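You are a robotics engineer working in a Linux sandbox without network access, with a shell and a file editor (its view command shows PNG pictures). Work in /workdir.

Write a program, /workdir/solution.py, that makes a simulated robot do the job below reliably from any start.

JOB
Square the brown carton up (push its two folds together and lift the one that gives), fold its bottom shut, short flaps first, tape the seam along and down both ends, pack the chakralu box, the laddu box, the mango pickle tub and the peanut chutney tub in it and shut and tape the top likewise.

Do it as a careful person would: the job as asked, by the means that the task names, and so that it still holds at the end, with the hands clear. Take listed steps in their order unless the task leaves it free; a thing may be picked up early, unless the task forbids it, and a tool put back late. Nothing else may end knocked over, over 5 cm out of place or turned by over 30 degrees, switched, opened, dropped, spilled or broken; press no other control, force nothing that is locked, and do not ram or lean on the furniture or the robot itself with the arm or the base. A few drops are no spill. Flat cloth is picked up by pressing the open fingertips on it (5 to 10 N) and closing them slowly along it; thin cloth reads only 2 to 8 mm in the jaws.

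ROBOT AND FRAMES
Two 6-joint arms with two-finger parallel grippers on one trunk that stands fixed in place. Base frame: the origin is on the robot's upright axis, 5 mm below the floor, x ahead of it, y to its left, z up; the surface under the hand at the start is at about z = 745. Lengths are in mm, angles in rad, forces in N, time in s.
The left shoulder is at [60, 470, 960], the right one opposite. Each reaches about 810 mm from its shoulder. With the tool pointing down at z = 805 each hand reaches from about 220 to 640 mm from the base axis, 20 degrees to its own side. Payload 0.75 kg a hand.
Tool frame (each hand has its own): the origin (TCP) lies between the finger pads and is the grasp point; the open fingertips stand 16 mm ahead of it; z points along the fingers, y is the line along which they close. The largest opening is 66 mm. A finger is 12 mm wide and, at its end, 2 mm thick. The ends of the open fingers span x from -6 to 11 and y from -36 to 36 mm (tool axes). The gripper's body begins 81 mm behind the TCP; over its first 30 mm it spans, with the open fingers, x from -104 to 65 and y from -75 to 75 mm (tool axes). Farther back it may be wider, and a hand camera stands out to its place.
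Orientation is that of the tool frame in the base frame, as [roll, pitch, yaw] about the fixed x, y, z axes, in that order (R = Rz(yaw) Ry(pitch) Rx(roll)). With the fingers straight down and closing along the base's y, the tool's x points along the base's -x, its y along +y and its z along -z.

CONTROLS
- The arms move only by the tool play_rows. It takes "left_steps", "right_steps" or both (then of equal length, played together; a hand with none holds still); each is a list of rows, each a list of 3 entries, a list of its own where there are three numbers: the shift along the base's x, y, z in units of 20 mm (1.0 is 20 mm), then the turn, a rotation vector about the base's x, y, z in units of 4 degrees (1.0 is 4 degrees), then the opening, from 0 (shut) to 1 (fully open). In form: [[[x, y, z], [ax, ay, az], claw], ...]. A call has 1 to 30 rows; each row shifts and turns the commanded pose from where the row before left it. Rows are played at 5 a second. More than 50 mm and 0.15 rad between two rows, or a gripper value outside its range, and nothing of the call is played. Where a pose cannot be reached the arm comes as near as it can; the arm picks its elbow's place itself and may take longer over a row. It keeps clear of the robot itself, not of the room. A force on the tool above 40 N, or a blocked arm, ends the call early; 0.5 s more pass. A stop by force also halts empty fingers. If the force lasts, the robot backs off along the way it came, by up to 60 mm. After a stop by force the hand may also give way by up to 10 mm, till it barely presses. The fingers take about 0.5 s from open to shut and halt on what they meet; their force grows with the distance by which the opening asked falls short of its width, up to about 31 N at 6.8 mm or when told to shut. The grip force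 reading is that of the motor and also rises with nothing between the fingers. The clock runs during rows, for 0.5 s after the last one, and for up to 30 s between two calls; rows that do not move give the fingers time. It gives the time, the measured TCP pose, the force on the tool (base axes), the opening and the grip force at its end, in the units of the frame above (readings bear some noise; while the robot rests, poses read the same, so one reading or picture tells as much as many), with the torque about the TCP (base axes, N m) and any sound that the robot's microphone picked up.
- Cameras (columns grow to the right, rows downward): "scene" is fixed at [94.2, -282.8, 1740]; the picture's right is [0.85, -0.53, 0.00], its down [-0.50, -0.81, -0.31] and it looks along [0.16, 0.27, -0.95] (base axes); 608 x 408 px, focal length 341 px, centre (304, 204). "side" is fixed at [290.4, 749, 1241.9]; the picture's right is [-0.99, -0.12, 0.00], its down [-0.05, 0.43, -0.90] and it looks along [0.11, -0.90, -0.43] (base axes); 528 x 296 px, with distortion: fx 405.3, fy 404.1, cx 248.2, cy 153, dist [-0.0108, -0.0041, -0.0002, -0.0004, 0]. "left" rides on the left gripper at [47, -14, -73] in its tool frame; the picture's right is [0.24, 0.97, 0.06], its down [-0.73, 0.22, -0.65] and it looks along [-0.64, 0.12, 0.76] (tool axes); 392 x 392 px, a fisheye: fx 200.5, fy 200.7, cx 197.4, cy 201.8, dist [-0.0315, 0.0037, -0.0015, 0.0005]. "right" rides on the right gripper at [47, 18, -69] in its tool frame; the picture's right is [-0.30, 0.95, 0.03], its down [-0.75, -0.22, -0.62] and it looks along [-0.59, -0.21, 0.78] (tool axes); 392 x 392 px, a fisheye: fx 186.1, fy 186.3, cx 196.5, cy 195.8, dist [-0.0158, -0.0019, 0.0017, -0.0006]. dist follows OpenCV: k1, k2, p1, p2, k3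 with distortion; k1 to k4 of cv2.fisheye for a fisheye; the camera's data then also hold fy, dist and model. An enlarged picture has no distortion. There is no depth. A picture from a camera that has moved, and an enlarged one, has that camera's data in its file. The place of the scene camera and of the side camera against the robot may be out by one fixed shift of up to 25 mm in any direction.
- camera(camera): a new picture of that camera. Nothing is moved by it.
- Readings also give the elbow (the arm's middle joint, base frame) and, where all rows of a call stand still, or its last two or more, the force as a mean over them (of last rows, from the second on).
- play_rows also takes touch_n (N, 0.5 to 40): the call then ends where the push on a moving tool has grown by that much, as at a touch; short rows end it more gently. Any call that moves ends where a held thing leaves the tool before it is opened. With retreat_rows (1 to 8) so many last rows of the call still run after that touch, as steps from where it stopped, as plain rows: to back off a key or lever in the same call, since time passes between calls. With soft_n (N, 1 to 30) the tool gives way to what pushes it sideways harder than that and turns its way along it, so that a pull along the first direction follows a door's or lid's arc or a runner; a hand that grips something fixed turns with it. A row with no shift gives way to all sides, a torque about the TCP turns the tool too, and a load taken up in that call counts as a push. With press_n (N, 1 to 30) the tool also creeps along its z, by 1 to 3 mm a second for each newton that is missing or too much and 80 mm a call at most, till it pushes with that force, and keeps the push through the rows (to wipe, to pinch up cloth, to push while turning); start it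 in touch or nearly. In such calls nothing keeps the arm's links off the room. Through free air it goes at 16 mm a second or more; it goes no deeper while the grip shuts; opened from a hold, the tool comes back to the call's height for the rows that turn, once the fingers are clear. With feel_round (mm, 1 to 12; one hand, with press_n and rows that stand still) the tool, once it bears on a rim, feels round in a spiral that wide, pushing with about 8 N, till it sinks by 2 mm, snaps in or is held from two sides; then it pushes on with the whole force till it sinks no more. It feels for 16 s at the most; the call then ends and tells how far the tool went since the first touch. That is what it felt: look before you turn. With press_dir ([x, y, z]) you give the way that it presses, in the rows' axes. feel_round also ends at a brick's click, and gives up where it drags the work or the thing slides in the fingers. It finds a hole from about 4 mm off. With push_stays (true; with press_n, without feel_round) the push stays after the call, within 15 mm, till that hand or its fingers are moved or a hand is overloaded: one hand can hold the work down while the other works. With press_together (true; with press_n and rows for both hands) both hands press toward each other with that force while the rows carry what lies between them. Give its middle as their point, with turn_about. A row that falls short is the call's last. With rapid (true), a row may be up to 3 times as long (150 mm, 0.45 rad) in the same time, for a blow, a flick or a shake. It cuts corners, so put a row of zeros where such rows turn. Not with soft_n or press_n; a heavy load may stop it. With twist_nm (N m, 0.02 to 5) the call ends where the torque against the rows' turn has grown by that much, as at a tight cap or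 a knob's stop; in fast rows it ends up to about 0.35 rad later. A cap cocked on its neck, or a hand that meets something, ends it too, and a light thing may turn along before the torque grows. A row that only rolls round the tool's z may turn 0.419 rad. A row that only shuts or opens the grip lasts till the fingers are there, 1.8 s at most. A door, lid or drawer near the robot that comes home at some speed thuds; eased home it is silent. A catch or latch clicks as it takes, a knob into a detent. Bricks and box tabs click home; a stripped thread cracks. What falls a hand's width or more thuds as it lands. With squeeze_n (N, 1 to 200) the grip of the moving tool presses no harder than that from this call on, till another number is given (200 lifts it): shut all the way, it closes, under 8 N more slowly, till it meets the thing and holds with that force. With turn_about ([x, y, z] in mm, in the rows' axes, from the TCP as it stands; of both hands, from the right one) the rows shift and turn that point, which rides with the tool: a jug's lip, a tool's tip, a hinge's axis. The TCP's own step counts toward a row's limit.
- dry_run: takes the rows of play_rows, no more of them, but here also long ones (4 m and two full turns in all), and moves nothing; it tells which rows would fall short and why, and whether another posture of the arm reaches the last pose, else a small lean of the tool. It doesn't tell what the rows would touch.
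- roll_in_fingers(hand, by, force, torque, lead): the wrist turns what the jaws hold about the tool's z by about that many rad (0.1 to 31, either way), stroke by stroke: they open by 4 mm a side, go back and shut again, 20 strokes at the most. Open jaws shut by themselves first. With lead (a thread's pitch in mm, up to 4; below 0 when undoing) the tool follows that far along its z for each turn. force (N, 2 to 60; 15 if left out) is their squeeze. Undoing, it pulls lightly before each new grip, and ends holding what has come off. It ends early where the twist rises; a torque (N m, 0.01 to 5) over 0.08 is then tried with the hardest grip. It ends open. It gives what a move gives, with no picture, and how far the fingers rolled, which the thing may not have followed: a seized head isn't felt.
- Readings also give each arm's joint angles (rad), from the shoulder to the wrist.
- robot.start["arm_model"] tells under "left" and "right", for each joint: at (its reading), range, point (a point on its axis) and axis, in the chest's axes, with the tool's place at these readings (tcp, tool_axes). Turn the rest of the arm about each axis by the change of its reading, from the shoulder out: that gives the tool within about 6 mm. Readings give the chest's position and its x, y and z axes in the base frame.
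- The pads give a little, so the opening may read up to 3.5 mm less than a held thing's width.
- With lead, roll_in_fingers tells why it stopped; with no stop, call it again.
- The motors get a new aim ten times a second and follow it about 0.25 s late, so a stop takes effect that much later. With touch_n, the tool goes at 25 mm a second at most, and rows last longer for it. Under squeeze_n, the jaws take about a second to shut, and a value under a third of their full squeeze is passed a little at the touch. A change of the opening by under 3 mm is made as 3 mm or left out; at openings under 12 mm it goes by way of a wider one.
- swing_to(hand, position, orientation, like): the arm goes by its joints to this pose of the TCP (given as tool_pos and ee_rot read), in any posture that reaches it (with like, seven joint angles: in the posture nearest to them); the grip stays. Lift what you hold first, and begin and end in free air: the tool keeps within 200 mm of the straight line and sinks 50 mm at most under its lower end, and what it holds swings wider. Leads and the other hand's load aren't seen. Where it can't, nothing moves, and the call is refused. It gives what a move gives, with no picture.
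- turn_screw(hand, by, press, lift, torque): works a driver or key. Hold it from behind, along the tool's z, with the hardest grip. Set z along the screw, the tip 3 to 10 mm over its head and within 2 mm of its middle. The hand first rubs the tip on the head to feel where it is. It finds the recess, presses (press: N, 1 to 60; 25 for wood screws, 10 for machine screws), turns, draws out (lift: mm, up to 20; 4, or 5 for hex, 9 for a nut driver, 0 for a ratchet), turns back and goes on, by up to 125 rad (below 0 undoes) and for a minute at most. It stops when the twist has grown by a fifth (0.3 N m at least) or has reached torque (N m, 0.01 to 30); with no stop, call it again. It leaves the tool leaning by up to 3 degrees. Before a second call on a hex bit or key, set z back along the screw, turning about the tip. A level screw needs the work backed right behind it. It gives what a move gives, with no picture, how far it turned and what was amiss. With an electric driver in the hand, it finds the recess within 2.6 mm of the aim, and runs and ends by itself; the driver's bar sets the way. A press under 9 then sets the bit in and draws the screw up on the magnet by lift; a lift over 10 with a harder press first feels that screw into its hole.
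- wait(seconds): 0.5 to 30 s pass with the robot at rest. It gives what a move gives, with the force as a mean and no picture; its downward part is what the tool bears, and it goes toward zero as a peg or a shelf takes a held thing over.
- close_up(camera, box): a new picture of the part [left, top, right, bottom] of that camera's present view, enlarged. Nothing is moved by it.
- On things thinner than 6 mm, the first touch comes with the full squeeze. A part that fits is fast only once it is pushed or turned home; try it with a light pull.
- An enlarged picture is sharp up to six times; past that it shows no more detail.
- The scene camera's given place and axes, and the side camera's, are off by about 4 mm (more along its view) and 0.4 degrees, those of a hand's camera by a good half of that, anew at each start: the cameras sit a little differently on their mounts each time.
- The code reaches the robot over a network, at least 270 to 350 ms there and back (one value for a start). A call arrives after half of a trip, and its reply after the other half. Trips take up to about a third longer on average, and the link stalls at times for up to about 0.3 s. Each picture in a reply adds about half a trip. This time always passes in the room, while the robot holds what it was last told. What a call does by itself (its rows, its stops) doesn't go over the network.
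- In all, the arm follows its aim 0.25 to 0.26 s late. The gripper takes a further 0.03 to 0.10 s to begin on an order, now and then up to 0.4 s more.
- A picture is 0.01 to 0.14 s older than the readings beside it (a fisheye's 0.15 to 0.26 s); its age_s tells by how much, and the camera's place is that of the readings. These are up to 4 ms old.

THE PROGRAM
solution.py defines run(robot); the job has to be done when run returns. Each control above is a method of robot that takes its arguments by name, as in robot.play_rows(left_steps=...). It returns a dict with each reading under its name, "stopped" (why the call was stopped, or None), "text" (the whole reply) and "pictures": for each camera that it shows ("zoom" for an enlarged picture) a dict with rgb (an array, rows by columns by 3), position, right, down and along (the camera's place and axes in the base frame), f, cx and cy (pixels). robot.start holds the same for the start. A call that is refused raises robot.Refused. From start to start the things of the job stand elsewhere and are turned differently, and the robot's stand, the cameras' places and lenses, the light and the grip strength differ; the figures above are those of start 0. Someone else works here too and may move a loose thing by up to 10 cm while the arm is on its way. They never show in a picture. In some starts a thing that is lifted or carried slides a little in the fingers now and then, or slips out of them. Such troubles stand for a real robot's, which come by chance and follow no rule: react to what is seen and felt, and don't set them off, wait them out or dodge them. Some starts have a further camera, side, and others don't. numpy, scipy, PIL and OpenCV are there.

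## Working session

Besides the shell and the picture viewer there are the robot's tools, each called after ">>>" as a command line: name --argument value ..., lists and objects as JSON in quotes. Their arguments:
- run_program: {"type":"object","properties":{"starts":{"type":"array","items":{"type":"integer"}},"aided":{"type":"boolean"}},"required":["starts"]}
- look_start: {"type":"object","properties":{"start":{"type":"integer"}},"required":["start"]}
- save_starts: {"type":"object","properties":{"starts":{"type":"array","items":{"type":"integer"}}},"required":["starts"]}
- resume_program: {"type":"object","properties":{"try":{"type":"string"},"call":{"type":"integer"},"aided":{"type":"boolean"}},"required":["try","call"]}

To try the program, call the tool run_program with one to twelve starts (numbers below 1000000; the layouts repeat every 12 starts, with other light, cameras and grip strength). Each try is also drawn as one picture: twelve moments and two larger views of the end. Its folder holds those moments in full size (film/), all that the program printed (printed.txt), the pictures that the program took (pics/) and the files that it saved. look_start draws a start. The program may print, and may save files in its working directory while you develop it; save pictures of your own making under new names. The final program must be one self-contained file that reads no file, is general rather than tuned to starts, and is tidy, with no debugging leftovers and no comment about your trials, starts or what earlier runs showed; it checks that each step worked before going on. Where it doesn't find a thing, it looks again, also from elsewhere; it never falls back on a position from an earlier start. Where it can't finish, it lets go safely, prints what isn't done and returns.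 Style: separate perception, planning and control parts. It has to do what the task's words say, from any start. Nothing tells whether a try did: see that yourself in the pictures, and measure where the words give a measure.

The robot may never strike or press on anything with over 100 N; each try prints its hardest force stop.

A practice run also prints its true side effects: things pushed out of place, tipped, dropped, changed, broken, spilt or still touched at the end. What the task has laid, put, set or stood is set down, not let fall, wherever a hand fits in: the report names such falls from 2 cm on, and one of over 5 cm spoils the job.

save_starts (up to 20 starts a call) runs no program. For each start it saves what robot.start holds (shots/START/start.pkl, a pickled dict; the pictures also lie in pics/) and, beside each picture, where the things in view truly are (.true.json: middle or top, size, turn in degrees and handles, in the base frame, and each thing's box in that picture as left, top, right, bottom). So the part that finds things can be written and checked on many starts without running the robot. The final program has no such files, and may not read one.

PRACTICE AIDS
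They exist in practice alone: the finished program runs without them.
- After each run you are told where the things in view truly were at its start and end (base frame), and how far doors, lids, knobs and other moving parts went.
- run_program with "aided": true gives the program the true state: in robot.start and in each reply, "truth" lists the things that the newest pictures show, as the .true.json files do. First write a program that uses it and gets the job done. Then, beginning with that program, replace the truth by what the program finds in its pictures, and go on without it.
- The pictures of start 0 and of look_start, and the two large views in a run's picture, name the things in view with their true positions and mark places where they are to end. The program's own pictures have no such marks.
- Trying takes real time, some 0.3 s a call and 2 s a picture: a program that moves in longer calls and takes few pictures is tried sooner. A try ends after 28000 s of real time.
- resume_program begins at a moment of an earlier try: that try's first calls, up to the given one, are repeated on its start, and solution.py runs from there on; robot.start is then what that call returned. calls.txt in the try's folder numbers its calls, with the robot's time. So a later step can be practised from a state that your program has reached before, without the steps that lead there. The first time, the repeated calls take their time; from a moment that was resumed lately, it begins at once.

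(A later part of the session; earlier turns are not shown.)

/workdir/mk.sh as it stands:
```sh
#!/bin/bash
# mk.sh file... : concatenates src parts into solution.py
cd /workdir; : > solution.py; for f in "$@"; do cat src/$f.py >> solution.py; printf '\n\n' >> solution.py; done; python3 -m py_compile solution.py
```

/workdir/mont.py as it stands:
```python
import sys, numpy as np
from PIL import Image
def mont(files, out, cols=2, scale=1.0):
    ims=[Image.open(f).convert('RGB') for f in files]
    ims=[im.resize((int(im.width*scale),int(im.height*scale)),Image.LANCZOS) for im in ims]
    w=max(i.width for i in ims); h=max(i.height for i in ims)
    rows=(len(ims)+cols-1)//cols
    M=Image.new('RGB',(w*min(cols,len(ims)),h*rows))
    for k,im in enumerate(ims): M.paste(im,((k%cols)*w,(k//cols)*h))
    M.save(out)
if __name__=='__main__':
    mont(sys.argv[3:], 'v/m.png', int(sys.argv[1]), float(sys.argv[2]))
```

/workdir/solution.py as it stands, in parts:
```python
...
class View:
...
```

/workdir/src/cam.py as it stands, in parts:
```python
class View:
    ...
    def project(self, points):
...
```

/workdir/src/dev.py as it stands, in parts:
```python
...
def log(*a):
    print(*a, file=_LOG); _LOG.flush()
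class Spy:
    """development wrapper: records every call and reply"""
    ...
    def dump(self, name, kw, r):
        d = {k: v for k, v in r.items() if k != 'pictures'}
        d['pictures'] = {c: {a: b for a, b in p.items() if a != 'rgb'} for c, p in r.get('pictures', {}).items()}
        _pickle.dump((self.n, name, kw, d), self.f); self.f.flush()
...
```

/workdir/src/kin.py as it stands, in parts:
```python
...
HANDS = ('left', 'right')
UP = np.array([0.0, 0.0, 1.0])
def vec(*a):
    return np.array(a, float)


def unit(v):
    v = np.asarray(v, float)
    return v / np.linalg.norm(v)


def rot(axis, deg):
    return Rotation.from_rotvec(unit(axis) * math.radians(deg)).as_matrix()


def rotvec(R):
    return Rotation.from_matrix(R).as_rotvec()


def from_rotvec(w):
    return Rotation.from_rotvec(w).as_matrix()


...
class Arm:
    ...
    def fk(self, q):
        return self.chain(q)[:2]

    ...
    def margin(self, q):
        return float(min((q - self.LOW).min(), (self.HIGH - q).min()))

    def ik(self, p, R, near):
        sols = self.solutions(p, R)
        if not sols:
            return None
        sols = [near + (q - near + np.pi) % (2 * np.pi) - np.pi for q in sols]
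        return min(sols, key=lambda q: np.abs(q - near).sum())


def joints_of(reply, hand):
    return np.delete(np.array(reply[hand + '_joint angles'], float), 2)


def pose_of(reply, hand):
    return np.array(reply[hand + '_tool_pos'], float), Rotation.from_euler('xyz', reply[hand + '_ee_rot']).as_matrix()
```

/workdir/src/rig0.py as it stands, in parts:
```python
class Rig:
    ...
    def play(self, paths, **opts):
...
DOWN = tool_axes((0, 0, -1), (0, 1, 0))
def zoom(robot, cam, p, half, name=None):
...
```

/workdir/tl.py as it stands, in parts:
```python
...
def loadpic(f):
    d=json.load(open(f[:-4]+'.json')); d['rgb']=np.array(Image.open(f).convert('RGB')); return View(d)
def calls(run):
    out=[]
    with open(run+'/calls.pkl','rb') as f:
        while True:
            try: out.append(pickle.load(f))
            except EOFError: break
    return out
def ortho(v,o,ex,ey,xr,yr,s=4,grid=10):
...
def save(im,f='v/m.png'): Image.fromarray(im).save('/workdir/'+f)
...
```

>>> run_program --starts '[11]' --aided true

```text
start 11: the program ran to its end; ended at 24 s after 18 calls; force stops 0; side effects: parcel gun is still touched; picture: runs/004_start11/film.png
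truly, at the start (base frame, mm): brown carton middle [446.0, 51.0, 744.0], turned -79.0 degrees; chakralu box middle [569.0, 262.0, 762.0], turned -157.0 degrees; brown carton inside top [402.0, 43.0, 820.0], turned -79.0 degrees; laddu box middle [435.0, 315.0, 760.0], turned -155.0 degrees; mango pickle tub middle [531.0, -264.0, 761.0], turned -56.0 degrees; peanut chutney tub middle [350.0, -313.0, 761.0], turned -83.0 degrees; brown carton back bottom flap middle [386.0, -113.0, 753.0], turned to 0.0 degrees (shut 90.0, open 0.0); brown carton back wall middle [474.0, -96.0, 753.0], turned to 178.0 degrees (shut 90.0, open 0.0); brown carton left bottom flap middle [356.0, 70.0, 750.0], turned to 0.0 degrees (shut 90.0, open 0.0); brown carton front bottom flap middle [359.0, 35.0, 744.0], turned to 0.0 degrees (shut 90.0, open 0.0); brown carton left wall middle [440.0, 85.0, 750.0], turned to 2.0 degrees (shut 90.0, open 0.0); brown carton back top flap middle [561.0, -80.0, 753.0], turned to 0.0 degrees (shut 90.0, open 0.0); brown carton left top flap middle [523.0, 101.0, 750.0], turned to 0.0 degrees (shut 90.0, open 0.0); brown carton front top flap middle [533.0, 67.0, 744.0], turned to 0.0 degrees (shut 90.0, open 0.0); red tape gun middle [482.0, -432.0, 771.0], turned -3.0 degrees
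truly, at the end (base frame, mm): brown carton middle [415.0, 107.0, 744.0], turned -63.0 degrees; chakralu box middle [569.0, 262.0, 762.0], turned -157.0 degrees; brown carton inside top [375.0, 87.0, 820.0], turned -63.0 degrees; laddu box middle [435.0, 315.0, 760.0], turned -155.0 degrees; mango pickle tub middle [586.0, -126.0, 761.0], turned -84.0 degrees; peanut chutney tub middle [350.0, -313.0, 761.0], turned -83.0 degrees; red tape gun middle [474.0, -49.0, 950.0], turned 22.0 degrees; brown carton back bottom flap middle [404.0, -67.0, 753.0], turned to 0.0 degrees (shut 90.0, open 0.0); brown carton back wall middle [483.0, -27.0, 753.0], turned to 178.0 degrees (shut 90.0, open 0.0); brown carton front bottom flap middle [336.0, 67.0, 744.0], turned to 0.0 degrees (shut 90.0, open 0.0); brown carton back top flap middle [562.0, 14.0, 753.0], turned to 0.0 degrees (shut 90.0, open 0.0); brown carton left bottom flap middle [323.0, 100.0, 750.0], turned to 0.0 degrees (shut 90.0, open 0.0); brown carton left wall middle [399.0, 138.0, 750.0], turned to 2.0 degrees (shut 90.0, open 0.0); brown carton front top flap middle [494.0, 147.0, 744.0], turned to 0.0 degrees (shut 90.0, open 0.0); brown carton left top flap middle [475.0, 177.0, 750.0], turned to 0.0 degrees (shut 90.0, open 0.0); carton leaflet middle [776.0, 136.0, 874.0], turned -88.0 degrees
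truly, parts that move: brown carton back bottom flap turns from 90 (shut) to 0 (open) degrees: 0 at the start, 0 to 0 on the way, 0 at the end; brown carton back wall turns from 90 (shut) to 0 (open) degrees: 178 at the start, 178 to 178 on the way, 178 at the end; brown carton left bottom flap turns from 90 (shut) to 0 (open) degrees: 0 at the start, 0 to 0 on the way, 0 at the end; brown carton front bottom flap turns from 90 (shut) to 0 (open) degrees: 0 at the start, 0 to 0 on the way, 0 at the end; brown carton left wall turns from 90 (shut) to 0 (open) degrees: 2 at the start, 2 to 2 on the way, 2 at the end; brown carton back top flap turns from 90 (shut) to 0 (open) degrees: 0 at the start, 0 to 0 on the way, 0 at the end; brown carton left top flap turns from 90 (shut) to 0 (open) degrees: 0 at the start, 0 to 0 on the way, 0 at the end; brown carton front top flap turns from 90 (shut) to 0 (open) degrees: 0 at the start, 0 to 0 on the way, 0 at the end
```

```bash
cd /workdir; R=runs/004_start11; grep -v " l \[" $R/log.txt; python3 mont.py 4 0.8 $(ls $R/pics/*.png | grep -v 000_)
```

```text
#3  r [ 415.  -446.3  772. ] err [-0.2 -0.3  9. ] [ 0.8 -0.6 -0.1] dq [-0.5 -1.6  0.5  1.3  0.6 -1.5] F [1.7, -0.2, 5.0] w 52.9
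#6  r [ 414.4 -446.3  770.4] err [-0.8 -0.3  7.4] [ 0.8 -0.4  0.1] dq [-0.5 -1.4  0.5  1.2  0.5 -1.5] F [3.7, -0.9, 6.9] w 21.8
    red tape gun  {'centre': [482.0, -433.0, 771.0], 'size': [307.0, 125.0, 58.0], 'yaw': -3.0, 'tilt': 0, 'handles': [[387.0, -444.0, 771.0]]}
#8  r [ 408.9 -446.3  901.1] err [ -6.3  -0.3 -11.9] [0.5 2.4 0.2] dq [-0.4  1.5  0.7  0.7  0.1 -0.8] F [1.8, 0.5, -10.8] w 21.8
    red tape gun  {'centre': [468.0, -433.0, 856.0], 'size': [307.0, 125.0, 58.0], 'yaw': -4.0, 'tilt': 38, 'handles': [[394.0, -445.0, 914.0]]}
#11 dry_run right hand would fall short: row 1 (row 1: joint 4 at its end (1 is at the shoulder); short by 94.0 mm and 0.332 rad; another posture of the arm reaches the last pose)
right hand would fall short: row 1 (row 1: joint 4 at its end (1 is at the shoulder); short by 94.0 mm and 0.332 rad; another posture of the arm reaches the last pose)
#13 play_rows right hand out of reach, approached as far as the arm can: row 14 (row 14: joint 4 at its end (1 is at the shoulder); short by 10.0 mm and 0.035 rad)
#13  r [401.8 -77.5 959.6] err [  1.8 -97.5 -20.4] [-17.    9.    6.1] dq [-12.1 -15.4  15.3 -25.4 -20.5  12.6] F [-6.7, -7.5, -0.3] w 21.8
    red tape gun  {'centre': [474.0, -49.0, 950.0], 'size': [307.0, 125.0, 58.0], 'yaw': 22.0, 'tilt': 78, 'handles': [[387.0, -87.0, 962.0]]}
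dict_keys(['brown carton', 'chakralu box', 'inside', 'laddu box', 'mango pickle tub', 'peanut chutney tub', 'back bottom flap', 'back wall', 'left bottom flap', 'front bottom flap', 'left wall', 'back top flap', 'left top flap', 'front top flap', 'red tape gun', 'carton leaflet', 'right bottom flap', 'right wall', 'right top flap'])
```

View /workdir/v/m.png

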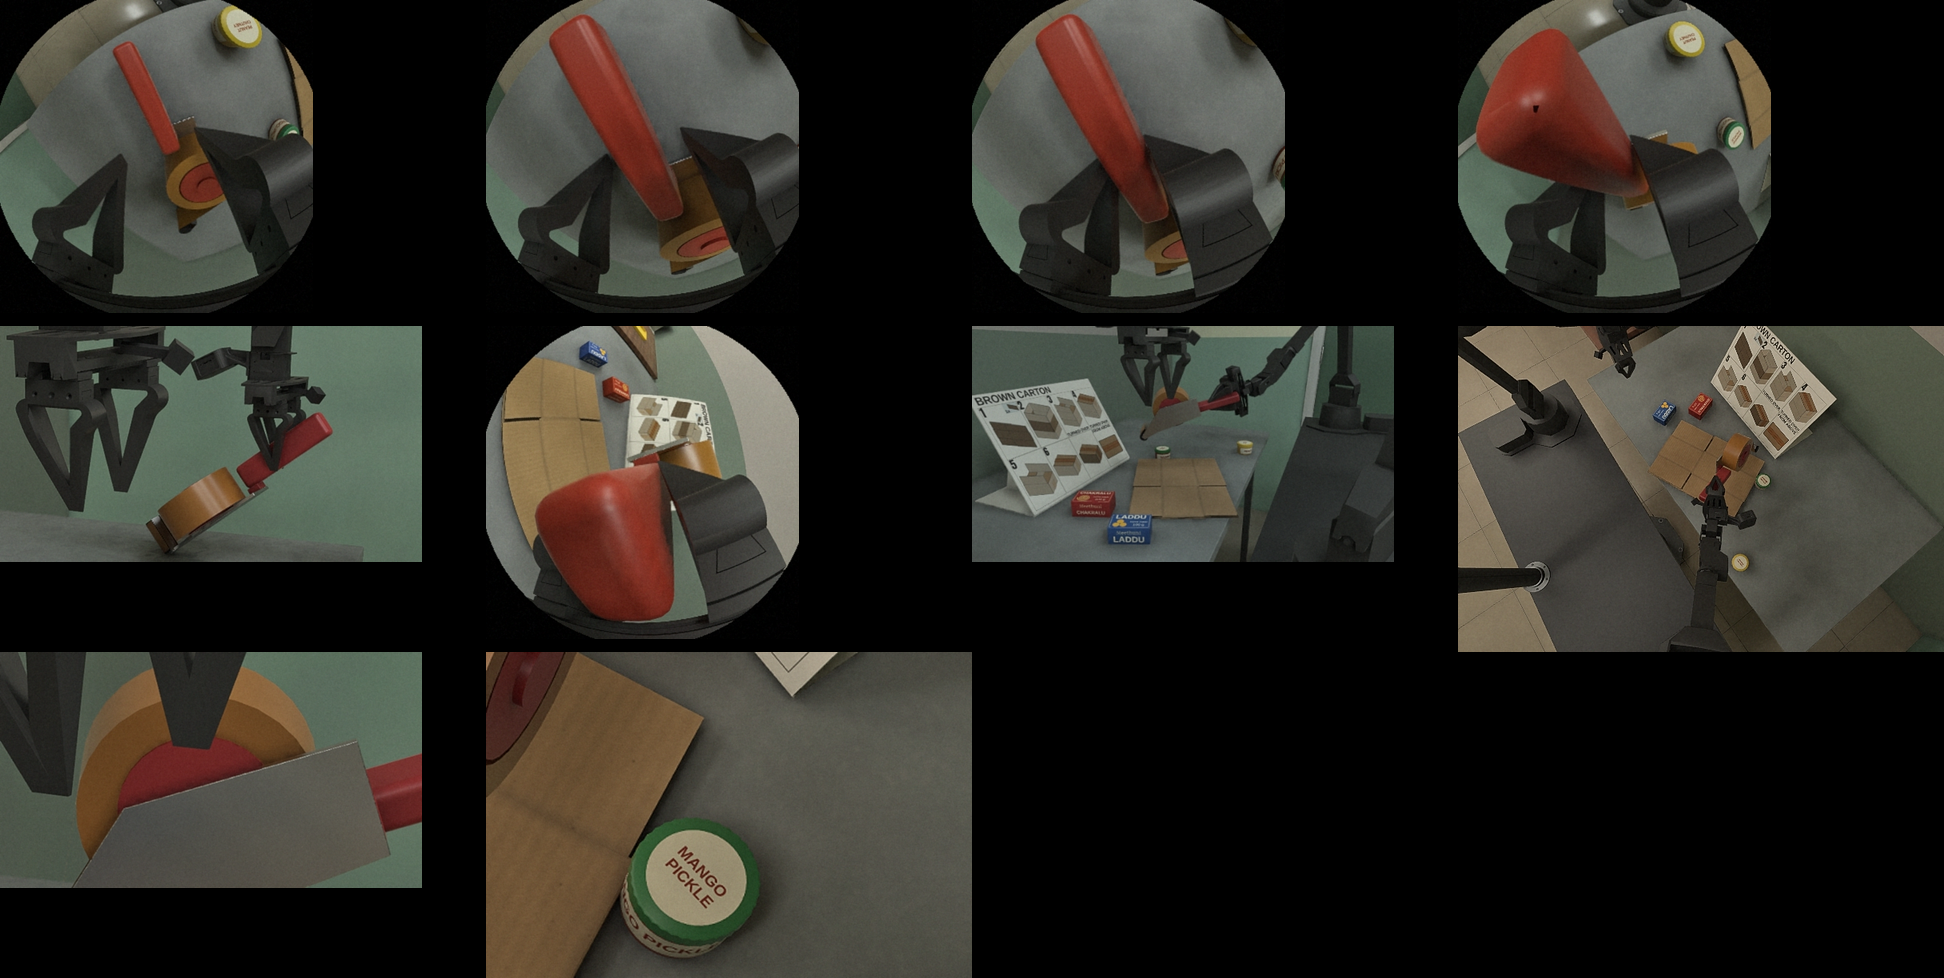

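```bash
cd /workdir
cat >> src/rig0.py <<'EOF'
def jmove(rig, rate=7, **goals):
    """joint-interpolated move; goals: hand -> (q or (p,R), grip)"""
    paths = {}; qs = {}
    for h, g in goals.items():
        A = rig.arm[h]; q0 = A.ik(*rig.cmd[h], joints_of(rig.last, h))
        q1 = g[0] if len(g[0]) == 6 else A.ik(g[0], g[1], q0)
        qs[h] = (q0, q1, g[2] if len(g) > 2 else rig.grip[h])
    n = 2
    while True:
        ok = True
        for h, (q0, q1, gr) in qs.items():
            P = [rig.arm[h].fk(q0 + (q1 - q0) * k / n) for k in range(n + 1)]
            ok &= all(np.linalg.norm(a[0] - b[0]) < rate * 5.5 and np.linalg.norm(rotvec(a[1] @ b[1].T)) < math.radians(rate) for a, b in zip(P, P[1:]))
            paths[h] = [(p, R, gr) for p, R in P[1:]]
        if ok: break
        n += 1
    return rig.play(paths)
EOF
cat > src/e1.py <<'EOF'
def run(robot):
    robot = Spy(robot); rig = Rig(robot)
    t = robot.T['left wall']; b = robot.T['back wall']
    c = np.array(t['centre']) * 150 / 370 + np.array(b['centre']) * 220 / 370
    rng = np.random.default_rng(1)
    park = {'left': (vec(330, 400, 1050), DOWN), 'right': (vec(330, -450, 1050), DOWN)}
    jmove(rig, **park)
    robot.camera(camera='scene'); zoom(robot, 'scene', c, 220); zoom(robot, 'side', c, 200)
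    for h in HANDS:
        A = rig.arm[h]; v = View(robot.start['pictures'][h]); p0, R0 = pose_of(robot.start, h)
        cam_p = R0.T @ (v.origin - p0); cam_d = R0.T @ (v.axes[:, 2] - 0.45 * v.axes[:, 1]); cam_d = unit(cam_d)
        n = 0
        while n < 22:
            az = math.degrees(math.atan2(c[1] - A.shoulder[1], c[0] - A.shoulder[0]))
            tilt = rng.uniform(0, 30 if n < 10 else 75)
            R = rot(rot(UP, az + rng.uniform(-70, 70))[:, 1], -tilt) @ rot(UP, az + rng.uniform(-130, 130)) @ DOWN
            o = c + rng.normal(0, 25, 3) * vec(1, 1, 0) - R @ cam_d * rng.uniform(200, 330)
            p = o - R @ cam_p
            q = A.ik(p, R, joints_of(robot.start, h))
            w = p - 200 * R[:, 2]
            if q is None or A.margin(q) < 0.15 or q[4] < 0.3 or min(p[2], w[2]) < c[2] + 130 or (min(w[0], p[0]) < 300 and min(p[2], w[2]) < 1030) or p[0] > c[0] + 120: continue
            jmove(rig, **{h: (q,)})
            rig.last = robot.wait(seconds=0.5)
            robot.camera(camera=h); n += 1
        jmove(rig, **{h: park[h]})
EOF
./mk.sh kin cam dev rig0 e1
```

```text
(no output)
```

>>> run_program --starts '[11,4,6]' --aided true

```text
start 11: the program ran to its end; ended at 270 s after 140 calls; force stops 0; side effects: none; picture: runs/005_start11/film.png
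truly, at the start (base frame, mm): brown carton middle [446.0, 51.0, 744.0], turned -79.0 degrees; chakralu box middle [569.0, 262.0, 762.0], turned -157.0 degrees; brown carton inside top [402.0, 43.0, 820.0], turned -79.0 degrees; laddu box middle [435.0, 315.0, 760.0], turned -155.0 degrees; mango pickle tub middle [531.0, -264.0, 761.0], turned -56.0 degrees; peanut chutney tub middle [350.0, -313.0, 761.0], turned -83.0 degrees; brown carton back bottom flap middle [386.0, -113.0, 753.0], turned to 0.0 degrees (shut 90.0, open 0.0); brown carton back wall middle [474.0, -96.0, 753.0], turned to 178.0 degrees (shut 90.0, open 0.0); brown carton left bottom flap middle [356.0, 70.0, 750.0], turned to 0.0 degrees (shut 90.0, open 0.0); brown carton front bottom flap middle [359.0, 35.0, 744.0], turned to 0.0 degrees (shut 90.0, open 0.0); brown carton left wall middle [440.0, 85.0, 750.0], turned to 2.0 degrees (shut 90.0, open 0.0); brown carton back top flap middle [561.0, -80.0, 753.0], turned to 0.0 degrees (shut 90.0, open 0.0); brown carton left top flap middle [523.0, 101.0, 750.0], turned to 0.0 degrees (shut 90.0, open 0.0); brown carton front top flap middle [533.0, 67.0, 744.0], turned to 0.0 degrees (shut 90.0, open 0.0); red tape gun middle [482.0, -432.0, 771.0], turned -3.0 degrees
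truly, at the end (base frame, mm): brown carton middle [446.0, 51.0, 744.0], turned -79.0 degrees; chakralu box middle [569.0, 262.0, 762.0], turned -157.0 degrees; brown carton inside top [402.0, 43.0, 820.0], turned -79.0 degrees; laddu box middle [435.0, 315.0, 760.0], turned -155.0 degrees; mango pickle tub middle [531.0, -264.0, 761.0], turned -56.0 degrees; peanut chutney tub middle [350.0, -313.0, 761.0], turned -83.0 degrees; red tape gun middle [482.0, -432.0, 771.0], turned -3.0 degrees; brown carton right bottom flap middle [396.0, -147.0, 746.0], turned to -0.0 degrees (shut 90.0, open 0.0); brown carton left bottom flap middle [356.0, 70.0, 750.0], turned to 0.0 degrees (shut 90.0, open 0.0); brown carton left wall middle [440.0, 85.0, 750.0], turned to 2.0 degrees (shut 90.0, open 0.0)
truly, parts that move: brown carton back bottom flap turns from 90 (shut) to 0 (open) degrees: 0 at the start, 0 to 0 on the way, 0 at the end; brown carton back wall turns from 90 (shut) to 0 (open) degrees: 178 at the start, 178 to 178 on the way, 178 at the end; brown carton left bottom flap turns from 90 (shut) to 0 (open) degrees: 0 at the start, 0 to 0 on the way, 0 at the end; brown carton front bottom flap turns from 90 (shut) to 0 (open) degrees: 0 at the start, 0 to 0 on the way, 0 at the end; brown carton left wall turns from 90 (shut) to 0 (open) degrees: 2 at the start, 2 to 2 on the way, 2 at the end; brown carton back top flap turns from 90 (shut) to 0 (open) degrees: 0 at the start, 0 to 0 on the way, 0 at the end; brown carton left top flap turns from 90 (shut) to 0 (open) degrees: 0 at the start, 0 to 0 on the way, 0 at the end; brown carton front top flap turns from 90 (shut) to 0 (open) degrees: 0 at the start, 0 to 0 on the way, 0 at the end

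start 4: the program ran to its end; ended at 250 s after 141 calls; force stops 0; side effects: none; picture: runs/005_start4/film.png
truly, at the start (base frame, mm): brown carton middle [389.0, 53.0, 740.0], turned -73.0 degrees; chakralu box middle [255.0, 243.0, 757.0], turned 15.0 degrees; brown carton inside top [346.0, 40.0, 817.0], turned -73.0 degrees; laddu box middle [404.0, 298.0, 756.0], turned -2.0 degrees; mango pickle tub middle [225.0, -286.0, 758.0], turned -56.0 degrees; peanut chutney tub middle [243.0, -365.0, 758.0], turned -86.0 degrees; brown carton left wall middle [379.0, 87.0, 747.0], turned to 2.0 degrees (shut 90.0, open 0.0); brown carton left top flap middle [460.0, 112.0, 747.0], turned to 0.0 degrees (shut 90.0, open 0.0); brown carton back bottom flap middle [348.0, -116.0, 749.0], turned to 0.0 degrees (shut 90.0, open 0.0); brown carton left bottom flap middle [297.0, 62.0, 747.0], turned to 0.0 degrees (shut 90.0, open 0.0); brown carton back wall middle [433.0, -90.0, 749.0], turned to 178.0 degrees (shut 90.0, open 0.0); brown carton front top flap middle [474.0, 79.0, 740.0], turned to 0.0 degrees (shut 90.0, open 0.0); brown carton front bottom flap middle [304.0, 27.0, 740.0], turned to 0.0 degrees (shut 90.0, open 0.0); brown carton back top flap middle [518.0, -64.0, 749.0], turned to 0.0 degrees (shut 90.0, open 0.0); brown carton right top flap middle [524.0, -99.0, 743.0], turned to -0.0 degrees (shut 90.0, open 0.0); carton leaflet middle [726.0, 27.0, 871.0], turned -88.0 degrees
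truly, at the end (base frame, mm): brown carton middle [389.0, 53.0, 740.0], turned -73.0 degrees; chakralu box middle [255.0, 243.0, 757.0], turned 15.0 degrees; brown carton inside top [346.0, 40.0, 817.0], turned -73.0 degrees; laddu box middle [404.0, 298.0, 756.0], turned -2.0 degrees; mango pickle tub middle [225.0, -286.0, 758.0], turned -56.0 degrees; peanut chutney tub middle [243.0, -365.0, 758.0], turned -86.0 degrees; red tape gun middle [542.0, -364.0, 767.0], turned -30.0 degrees; brown carton right bottom flap middle [362.0, -148.0, 743.0], turned to -0.0 degrees (shut 90.0, open 0.0); brown carton left top flap middle [460.0, 112.0, 747.0], turned to 0.0 degrees (shut 90.0, open 0.0); brown carton left wall middle [379.0, 87.0, 747.0], turned to 2.0 degrees (shut 90.0, open 0.0); brown carton back bottom flap middle [348.0, -116.0, 749.0], turned to 0.0 degrees (shut 90.0, open 0.0)
truly, parts that move: brown carton left wall turns from 90 (shut) to 0 (open) degrees: 2 at the start, 2 to 2 on the way, 2 at the end; brown carton left top flap turns from 90 (shut) to 0 (open) degrees: 0 at the start, 0 to 0 on the way, 0 at the end; brown carton back bottom flap turns from 90 (shut) to 0 (open) degrees: 0 at the start, 0 to 0 on the way, 0 at the end; brown carton left bottom flap turns from 90 (shut) to 0 (open) degrees: 0 at the start, 0 to 0 on the way, 0 at the end; brown carton back wall turns from 90 (shut) to 0 (open) degrees: 178 at the start, 178 to 178 on the way, 178 at the end; brown carton front top flap turns from 90 (shut) to 0 (open) degrees: 0 at the start, 0 to 0 on the way, 0 at the end; brown carton front bottom flap turns from 90 (shut) to 0 (open) degrees: 0 at the start, 0 to 0 on the way, 0 at the end; brown carton back top flap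 turns from 90 (shut) to 0 (open) degrees: 0 at the start, 0 to 0 on the way, 0 at the end

start 6: the program ran to its end; ended at 248 s after 140 calls; force stops 0; side effects: none; picture: runs/005_start6/film.png
truly, at the start (base frame, mm): brown carton middle [452.0, 68.0, 746.0], turned -113.0 degrees; chakralu box middle [493.0, 277.0, 765.0], turned -174.0 degrees; brown carton inside top [411.0, 85.0, 823.0], turned -113.0 degrees; laddu box middle [307.0, 266.0, 763.0], turned -167.0 degrees; mango pickle tub middle [349.0, -254.0, 764.0], turned -78.0 degrees; peanut chutney tub middle [306.0, -375.0, 764.0], turned -58.0 degrees; brown carton right bottom flap middle [302.0, -69.0, 749.0], turned to -0.0 degrees (shut 90.0, open 0.0); brown carton back wall middle [394.0, -70.0, 755.0], turned to 178.0 degrees (shut 90.0, open 0.0); brown carton left bottom flap middle [388.0, 133.0, 752.0], turned to 0.0 degrees (shut 90.0, open 0.0); brown carton back bottom flap middle [312.0, -36.0, 755.0], turned to 0.0 degrees (shut 90.0, open 0.0); brown carton front bottom flap middle [371.0, 102.0, 746.0], turned to 0.0 degrees (shut 90.0, open 0.0); brown carton back top flap middle [476.0, -105.0, 755.0], turned to 0.0 degrees (shut 90.0, open 0.0); brown carton left wall middle [466.0, 100.0, 752.0], turned to 2.0 degrees (shut 90.0, open 0.0); brown carton left top flap middle [544.0, 67.0, 752.0], turned to 0.0 degrees (shut 90.0, open 0.0); brown carton front top flap middle [534.0, 33.0, 746.0], turned to 0.0 degrees (shut 90.0, open 0.0); red tape gun middle [550.0, -310.0, 773.0], turned 48.0 degrees
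truly, at the end (base frame, mm): brown carton middle [452.0, 68.0, 746.0], turned -113.0 degrees; chakralu box middle [493.0, 277.0, 765.0], turned -174.0 degrees; brown carton inside top [411.0, 85.0, 823.0], turned -113.0 degrees; laddu box middle [307.0, 266.0, 763.0], turned -167.0 degrees; mango pickle tub middle [349.0, -254.0, 764.0], turned -78.0 degrees; peanut chutney tub middle [306.0, -375.0, 764.0], turned -58.0 degrees; red tape gun middle [550.0, -310.0, 773.0], turned 48.0 degrees; brown carton left bottom flap middle [388.0, 133.0, 752.0], turned to 0.0 degrees (shut 90.0, open 0.0); brown carton front bottom flap middle [371.0, 102.0, 746.0], turned to 0.0 degrees (shut 90.0, open 0.0); brown carton left wall middle [466.0, 100.0, 752.0], turned to 2.0 degrees (shut 90.0, open 0.0); brown carton right top flap middle [459.0, -136.0, 749.0], turned to -0.0 degrees (shut 90.0, open 0.0)
truly, parts that move: brown carton right bottom flap turns from 90 (shut) to 0 (open) degrees: -0 at the start, -0 to -0 on the way, -0 at the end; brown carton back wall turns from 90 (shut) to 0 (open) degrees: 178 at the start, 178 to 178 on the way, 178 at the end; brown carton left bottom flap turns from 90 (shut) to 0 (open) degrees: 0 at the start, 0 to 0 on the way, 0 at the end; brown carton back bottom flap turns from 90 (shut) to 0 (open) degrees: 0 at the start, 0 to 0 on the way, 0 at the end; brown carton front bottom flap turns from 90 (shut) to 0 (open) degrees: 0 at the start, 0 to 0 on the way, 0 at the end; brown carton back top flap turns from 90 (shut) to 0 (open) degrees: 0 at the start, 0 to 0 on the way, 0 at the end; brown carton left wall turns from 90 (shut) to 0 (open) degrees: 2 at the start, 2 to 2 on the way, 2 at the end; brown carton left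 top flap turns from 90 (shut) to 0 (open) degrees: 0 at the start, 0 to 0 on the way, 0 at the end
```

```bash
cd /workdir; python3 - <<'EOF'
from tl import *
ims=[]
for r,o,y in (('005_start4',vec(389,53,750),-73),('005_start6',vec(452,68,756),-113)):
    f=sorted(glob.glob(f'runs/{r}/pics/*zoom.png'))
    R=rot(UP,y)
    ims.append(ortho(loadpic(f[0]),o,R[:,0],R[:,1],(-150,290),(-150,150),s=2.2))
a=np.hstack(ims)
fs=sorted(glob.glob('runs/005_start6/pics/*left.png'))
b=np.hstack([np.array(Image.open(f)) for f in fs[1:3]+fs[12:15]])
save(np.vstack([a,b[:,:a.shape[1]]]))
EOF
```

```text
(no output)
```

View /workdir/v/m.png

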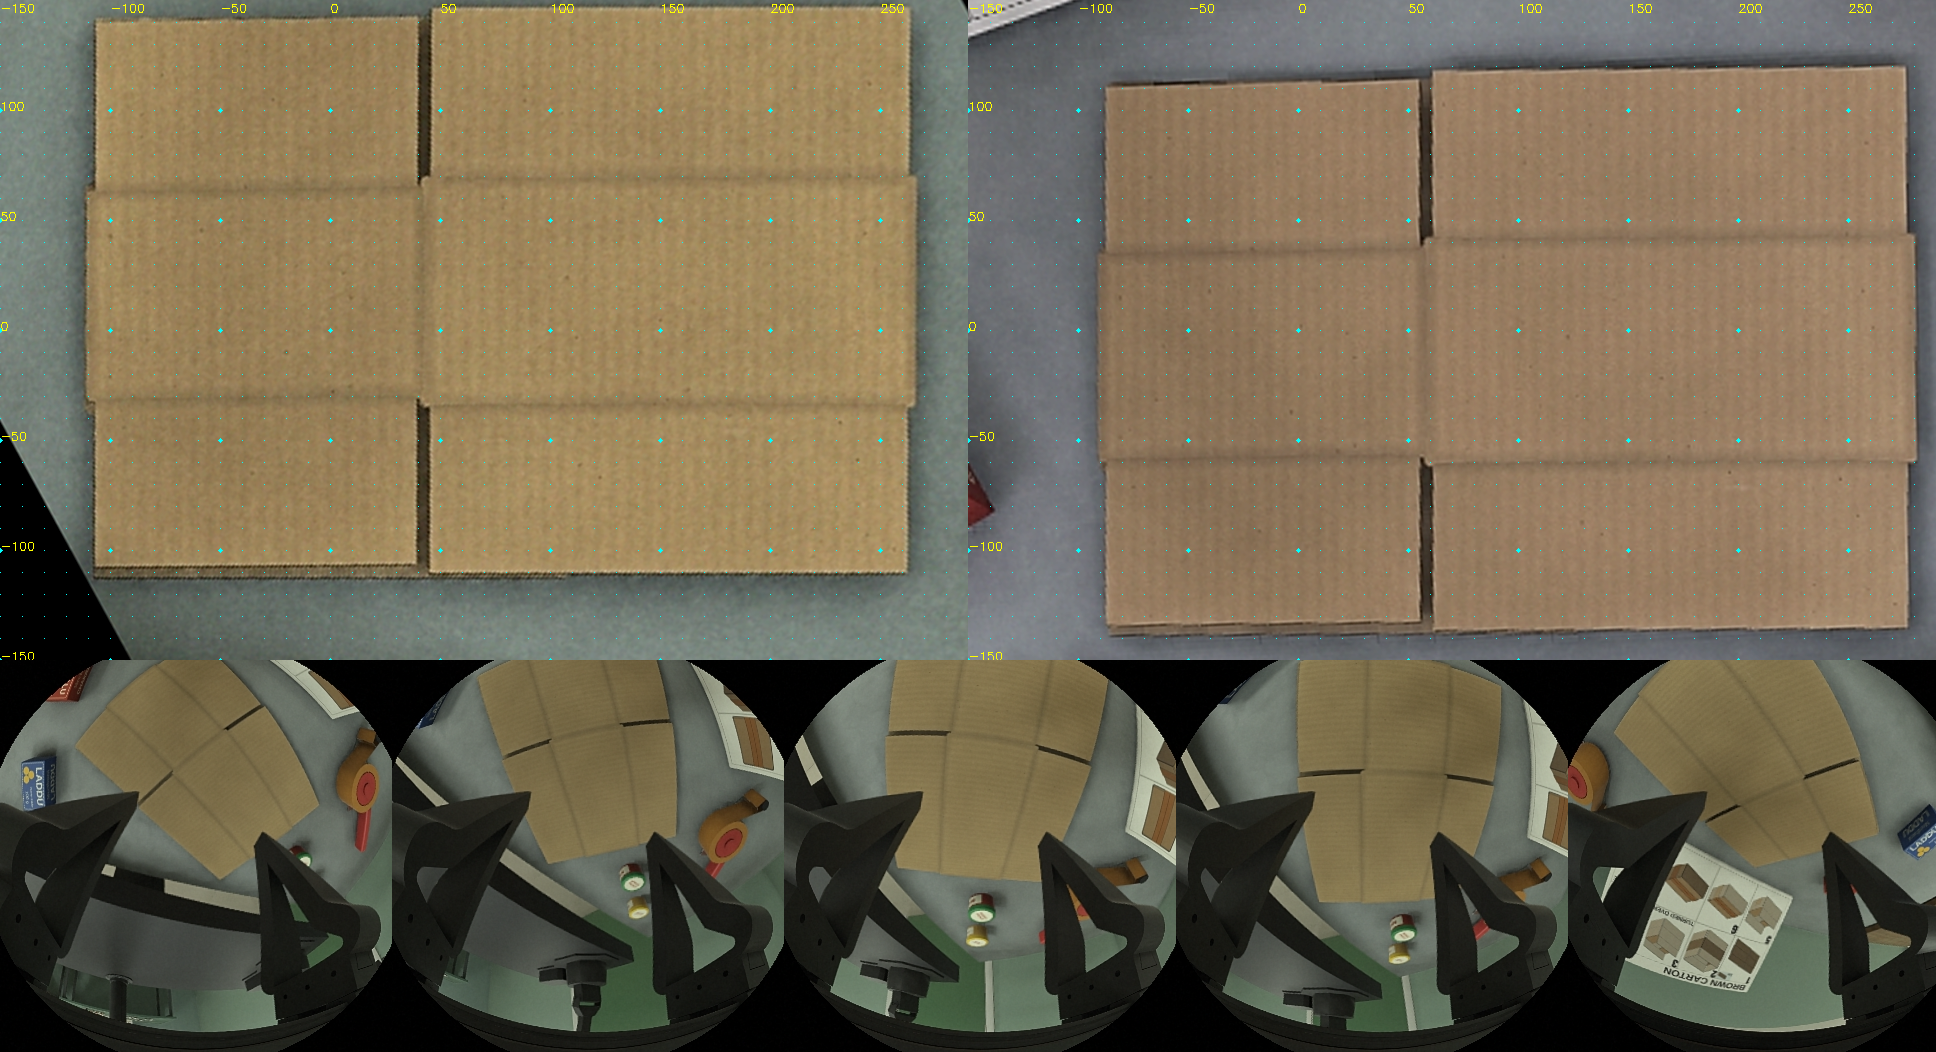

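```bash
cd /workdir; cat > src/model.py <<'EOF'
LENGTH, WIDTH, CARD, FLAP, SLOT = 220.0, 150.0, 3.6, 76.0, 3.0
LONG_HINGE, SHORT_HINGE = 50.5, 46.5


def carton_panels(skew, flaps):
    """Panels (centre, axes, half sizes) in the carton's frame: x along the long walls, z towards the bottom.
    Walls go round as long, short, long, short; flaps[0] are those at the +z end, flaps[1] those at the -z end."""
    c, s = math.cos(math.radians(skew)), math.sin(math.radians(skew))
    a, b = vec(LENGTH, 0, 0), vec(WIDTH * c, WIDTH * s, 0)
    corners = [(-a - b) / 2, (a - b) / 2, (a + b) / 2, (b - a) / 2]
    walls, ends = [], [[], []]
    for k in range(4):
        p, q = corners[k], corners[(k + 1) % 4]
        size = WIDTH if k % 2 else LENGTH
        along = (q - p) / size
        out = vec(along[1], -along[0], 0)
        middle = (p + q) / 2 + out * CARD / 2
        hinge = SHORT_HINGE if k % 2 else LONG_HINGE
        walls.append((middle, np.column_stack([along, UP, out]), vec(size / 2, hinge, CARD / 2)))
        for e, sign in enumerate((1, -1)):
            t = math.radians(flaps[e][k])
            span = sign * UP * math.cos(t) - out * math.sin(t)
            face = sign * UP * math.sin(t) + out * math.cos(t)
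            ends[e].append((middle + sign * hinge * UP + span * FLAP / 2, np.column_stack([along, span, face]), vec(size / 2 - SLOT, FLAP / 2, CARD / 2)))
    return tuple(np.array(x) for x in zip(*(walls + ends[0] + ends[1])))


def first_hit(origin, dirs, boxes):
    """Distance along each ray to the nearest box, and that box's number."""
    centre, axes, half = boxes
    o = np.einsum('bi,bij->bj', origin - centre, axes)
    d = np.einsum('ni,bij->nbj', dirs, axes)
    d = np.where(np.abs(d) < 1e-9, 1e-9, d)
    t0, t1 = (-half - o) / d, (half - o) / d
    near, far = np.minimum(t0, t1).max(-1), np.maximum(t0, t1).min(-1)
    t = np.where((near <= far) & (far > 0), near, np.inf)
    return t.min(1), t.argmin(1)


def edge_samples(half, step):
    """Points along the long edges of every panel: panel number, place and direction in the panel's frame."""
    index, place, direction = [], [], []
    for k, h in enumerate(half):
        for a in (0, 1):
            n = max(2, int(2 * h[a] / step))
            for t in (np.arange(n) + 0.5) / n * 2 - 1:
                for side in (-1, 1):
                    for face in (-1, 1):
                        p = vec(0, 0, face)
                        p[a], p[1 - a] = t, side
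                        index.append(k)
                        place.append(p * h)
                        direction.append(np.eye(3)[a])
    return np.array(index), np.array(place), np.array(direction)


def sample(image, uv):
    uv = np.asarray(uv, np.float32) - 0.5
    return cv2.remap(image, uv[..., 0], uv[..., 1], cv2.INTER_LINEAR, borderMode=cv2.BORDER_CONSTANT)
EOF
cat > cal1.py <<'EOF'
from tl import *
exec(open('src/model.py').read())
from scipy.optimize import least_squares
def flat_truth(T):
    B=carton_panels(2,np.zeros((2,4)))
    names=['brown carton','right wall','back wall','left wall']+[f'{s} {e} flap' for e in('bottom','top') for s in('front','right','back','left')]
    A=[(B[0][i],T[n]['centre']) for i,n in enumerate(names) if n in T]
    a,b=map(np.array,zip(*A))
    F=lambda x: rot(UP,x[3])@np.column_stack([(1,0,0),(0,0,1),(0,-1,0)])
    r=least_squares(lambda x:(a@F(x).T+x[:3]-b).ravel(),[400,0,750,-90])
    return r.x[:3],F(r.x),np.abs(r.fun).max()
def sil(v,W,S):
    idx,pl,dr=S
    P=W[0][idx]+np.einsum('nij,nj->ni',W[1][idx],pl); D=np.einsum('nij,nj->ni',W[1][idx],dr)
    ray=P-v.origin; n=np.cross(ray,D); n/=np.linalg.norm(n,axis=1,keepdims=True)
    n*=np.sign(((P-W[0][idx])*n).sum(1))[:,None]
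    ok=np.ones(len(P),bool)
    for e in (0.1,3,8):
        ok&=np.isinf(first_hit(v.origin,ray+n*e,W)[0])
    return P[ok],D[ok],n[ok]
def search(v,img,lum,P,D,n,R):
    u=v.project(P); t=v.project(P+D)-u; t/=np.linalg.norm(t,axis=1,keepdims=True); m=np.column_stack([-t[:,1],t[:,0]])
    m*=np.sign(((v.project(P+n)-u)*m).sum(1))[:,None]
    s=np.arange(-R-3,R+3.1,0.5)
    uv=u[:,None]+m[:,None]*s[None,:,None]
    pr=sum(sample(img,uv+t[:,None]*k) for k in(-1,0,1))/3; L=sample(lum,uv)
    g=pr[:,:-6]-pr[:,6:]; sc=s[3:-3]
    g[:,:3]=0; g[:,-3:]=0
    j=g.argmax(1).clip(3,len(sc)-4); r=np.arange(len(P))
    w=np.stack([g[r,j+k] for k in range(-3,4)],1); w=np.maximum(w-0.5*g[r,j][:,None],0)
    off=sc[j]+0.5*(w*np.arange(-3,4)).sum(1)/(w.sum(1)+1e-9)
    ok=(g[r,j]>0.25*np.percentile(g[r,j],80))&(L[r,np.minimum(j+9,len(s)-1)]>0.33*L[r,np.maximum(j-3,0)])
    e=u+m*off[:,None]
    if v.model=='fisheye': ok&=np.linalg.norm(e-v.c,axis=1)<v.f[0]*1.0
    H,Wd=img.shape; ok&=(e>4).all(1)&(e[:,0]<Wd-4)&(e[:,1]<H-4)
    return P[ok],e[ok],m[ok]
def fitview(v,W,S):
    f=v.rgb.astype(np.float32); img=f[...,0]-f[...,2]; lum=f.sum(2)
    o0,A0=v.origin.copy(),v.axes.copy(); x=np.zeros(6)
    def setx(x): v.origin=o0+x[:3]; v.axes=from_rotvec(np.radians(x[3:]))@A0
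    for R in (30,20,10,5,3,3):
        P,e,m=search(v,img,lum,*sil(v,W,S),R)
        def res(x):
            setx(x); return np.r_[((v.project(P)-e)*m).sum(1)/(R/8),x[:3]/30,x[3:]/10]
        r=least_squares(res,x,loss='cauchy'); x=r.x; setx(x)
    rr=((v.project(P)-e)*m).sum(1)
    k=np.abs(rr)<1.2
    return x,(P[k],e[k],m[k]),rr,(o0,A0)
if __name__=='__main__':
  out={}
  for run in sys.argv[1:]:
    C=calls(run); T={}
    for c in C:
        for t in c[3].get('truth',[]): T[t['name'].replace('brown carton ','')]=t
    p,R,e=flat_truth(T); print(run,p,e)
    B=carton_panels(2,np.zeros((2,4))); W=(B[0]@R.T+p,R@B[1],B[2]); S=edge_samples(B[2],6)
    for h in HANDS:
        fs=sorted(glob.glob(f'{run}/pics/*_{h}.png'))[1:]
        rs=[C[i-1][3] for i,c in enumerate(C) if c[1]=='camera' and c[2]['camera']==h]
        D=[]
        for f,r in zip(fs,rs):
            v=loadpic(f); x,obs,rr,(o0,A0)=fitview(v,W,S); tp,tR=pose_of(r,h)
            dR=from_rotvec(np.radians(x[3:])); dt=v.origin+dR@(tp-o0)-tp
            D.append(dict(q=joints_of(r,h),x=x,dt=dt,obs=obs,v=v,o0=o0,A0=A0,tp=tp,tR=tR,F=r[h+'_mean force'],M=r[h+'_moment'])); v.rgb=None
            if run==sys.argv[1]: print(h[0],np.degrees(joints_of(r,h)).round(),'tcp',dt,'rot',x[3:],len(obs[0]),len(rr),np.median(np.abs(rr)).round(2))
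        out[run,h]=D
  pickle.dump(out,open('cal.pkl','wb'))
EOF
time python3 cal1.py runs/005_start6 runs/005_start4 runs/005_start11
```

```text
runs/005_start6 [423.1  -1.3 750.4] 0.6820838245794789
l [  51.   33.   58.   -1.   79. -124.] tcp [-1.8 -2.8  2.1] rot [0.5 0.7 3.1] 166 168 0.09
l [ 51.  44.  39.   2.  89. -96.] tcp [-2.9 -3.5  1.5] rot [0.6 0.3 3.2] 140 142 0.07
l [ 62.  43.  54.  -2.  76. 134.] tcp [-1.5  4.   1.3] rot [0.2 0.3 3.3] 131 132 0.05
l [ 34.  29.  75.  29.  75. -17.] tcp [1.4 0.3 0.9] rot [1.2 1.5 2.5] 167 167 0.09
l [46. 34. 76. 12. 58. 76.] tcp [0.4 3.2 0.6] rot [0.5 1.4 3. ] 117 118 0.06
l [ 54.  38.  52.  -1.  86. 104.] tcp [0.7 2.8 2.3] rot [0.6 0.6 3.4] 132 133 0.05
l [38. 35. 66. 24. 76. 66.] tcp [0.2 3.5 0.5] rot [1.  1.5 2.6] 153 155 0.11
l [  49.   44.   41.    2.   91. -131.] tcp [-2.4 -2.3  2. ] rot [0.9 0.3 3. ] 159 163 0.09
l [58. 28. 71. -7. 74. 47.] tcp [2.1 2.1 2.5] rot [0.1 0.2 3.3] 165 166 0.05
l [ 54.  31.  78.  -1.  62. -78.] tcp [-1.9 -3.9  0.8] rot [0.3 0.2 3.3] 121 122 0.06
l [ 48.  41.  40.   7.  94. -60.] tcp [-1.6 -2.8  1.8] rot [0.9 0.2 3.3] 161 161 0.06
l [ 52.  50.  40.   1.  87. -75.] tcp [-1.4 -2.9  1.5] rot [0.6 0.2 3.3] 113 114 0.07
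l [ 53.  36.  65.  -4.  74. -80.] tcp [-1.2 -3.   1.5] rot [0.3 0.  3.4] 135 135 0.07
l [ 63.  45.  49. -15.  83.  79.] tcp [1.  1.3 2.6] rot [ 0.  -0.2  3.4] 145 145 0.09
l [ 29.  53.  46.  39.  84. -30.] tcp [ 0.  -0.5  1.8] rot [1.6 1.7 2.1] 135 138 0.09
l [  59.   29.   74.  -14.   74. -115.] tcp [-1.3 -3.3  2.2] rot [0.2 0.  3.3] 159 159 0.06
l [  27.   38.   69.   38.   71. -110.] tcp [-1.1 -2.4  2.5] rot [0.8 2.1 2.1] 138 138 0.06
l [44. 40. 59. 20. 72. 50.] tcp [1.  3.  0.1] rot [0.9 1.4 2.7] 160 163 0.09
l [30. 21. 98. 35. 62. 72.] tcp [ 9.2 -3.4 11.1] rot [2.1 5.2 2.4] 110 111 0.04
l [52. 34. 54. -2. 86. 30.] tcp [1.4 1.  2.6] rot [0.4 0.3 3.3] 177 178 0.05
l [39. 41. 64. 28. 69. 15.] tcp [2.1 1.2 0.2] rot [1.  1.8 2.4] 151 153 0.06
l [ 50.  40.  65.   3.  66. -19.] tcp [ 1.9 -0.3  1.3] rot [0.3 0.6 3. ] 137 138 0.05
r [44. 36. 52.  3. 82. 11.] tcp [-4.   2.1 -0.6] rot [-2.3 -1.3  1.7] 162 162 0.05
r [ 44.  50.  36.  11.  92. -89.] tcp [-2.2 -5.6 -2.4] rot [-1.8 -1.   1.7] 167 168 0.1
r [ 55.  36.  53.  -5.  84. -79.] tcp [-1.3 -4.3  0. ] rot [-2.1 -1.4  1.7] 188 188 0.11
r [47. 21. 95. 18. 41. 41.] tcp [-3.2  5.4 -0.8] rot [-2.  -1.4  3.1] 168 169 0.09
r [  56.   44.   56.   -5.   72. -118.] tcp [ 0.4 -4.5 -0. ] rot [-2.  -1.7  2.1] 155 156 0.11
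r [ 51.  46.  42.   7.  91. -60.] tcp [-3.  -4.  -0.7] rot [-1.8 -1.2  1.9] 168 169 0.08
r [47. 40. 55.  7. 76. 43.] tcp [-1.6  3.3 -0.7] rot [-2.1 -1.3  2.3] 170 172 0.08
r [ 52.  49.  42.   3.  86. -15.] tcp [-4.4 -0.2 -0.4] rot [-2.  -1.3  1.9] 139 142 0.1
r [ 51.  58.  16.   4. 103. -97.] tcp [-1.8 -7.5 -1.7] rot [-1.6 -1.2  1.1] 168 168 0.11
r [ 53.  48.  55.   4.  74. -56.] tcp [-2.8 -2.8 -0.7] rot [-2.  -1.2  2.5] 119 119 0.06
r [ 54.  25.  97.  -5.  34. -73.] tcp [-2.3 -1.1 -2.4] rot [-2.2 -1.4  2.9] 132 132 0.08
r [ 50.  20.  87.   5.  62. -53.] tcp [-2.7 -1.9 -1.5] rot [-2.1 -1.2  2.7] 190 190 0.08
r [34. 30. 85. 32. 45. 30.] tcp [-3.3  4.7 -1.9] rot [-1.7 -1.1  3.2] 132 136 0.08
r [30. 30. 78. 35. 66. 19.] tcp [-3.4  4.1 -1.7] rot [-1.9 -1.   3. ] 176 179 0.11
r [50. 17. 93.  7. 45. 52.] tcp [-2.2  5.1 -0.1] rot [-2.3 -1.6  2.7] 188 191 0.1
r [41. 28. 80. 13. 64. 50.] tcp [ 0.7  3.9 -0.8] rot [-2.1 -0.6  2.8] 154 154 0.11
r [22. 33. 88. 54. 59. 37.] tcp [-2.4  4.7 -2.9] rot [-1.2 -0.8  3.3] 187 188 0.1
r [ 39.  38.  52.  17.  84. -45.] tcp [-4.7 -2.7 -2.9] rot [-1.9 -1.1  2.1] 188 194 0.09
r [ 49.  36.  69.  11.  71. -55.] tcp [-3.4 -2.5 -1.4] rot [-1.9 -1.1  2.7] 151 151 0.07
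r [39. 20. 94. 18. 53. 96.] tcp [ 2.1  2.5 -1.4] rot [-1.8 -0.9  3. ] 145 146 0.08
r [ 57.  43.  53.  -1.  85. -67.] tcp [-1.1 -3.4  0.9] rot [-1.9 -1.2  2.1] 161 161 0.09
r [ 42.  49.  48.  25.  79. -67.] tcp [-5.6 -4.2 -3.3] rot [-1.7 -1.4  2.3] 132 133 0.08
runs/005_start4 [411.  -18.4 744.7] 0.9251706022647568
runs/005_start11 [459.8 -22.7 748.4] 0.6127137713321531
real	0m12.166s
user	0m12.042s
sys	0m0.184s
```

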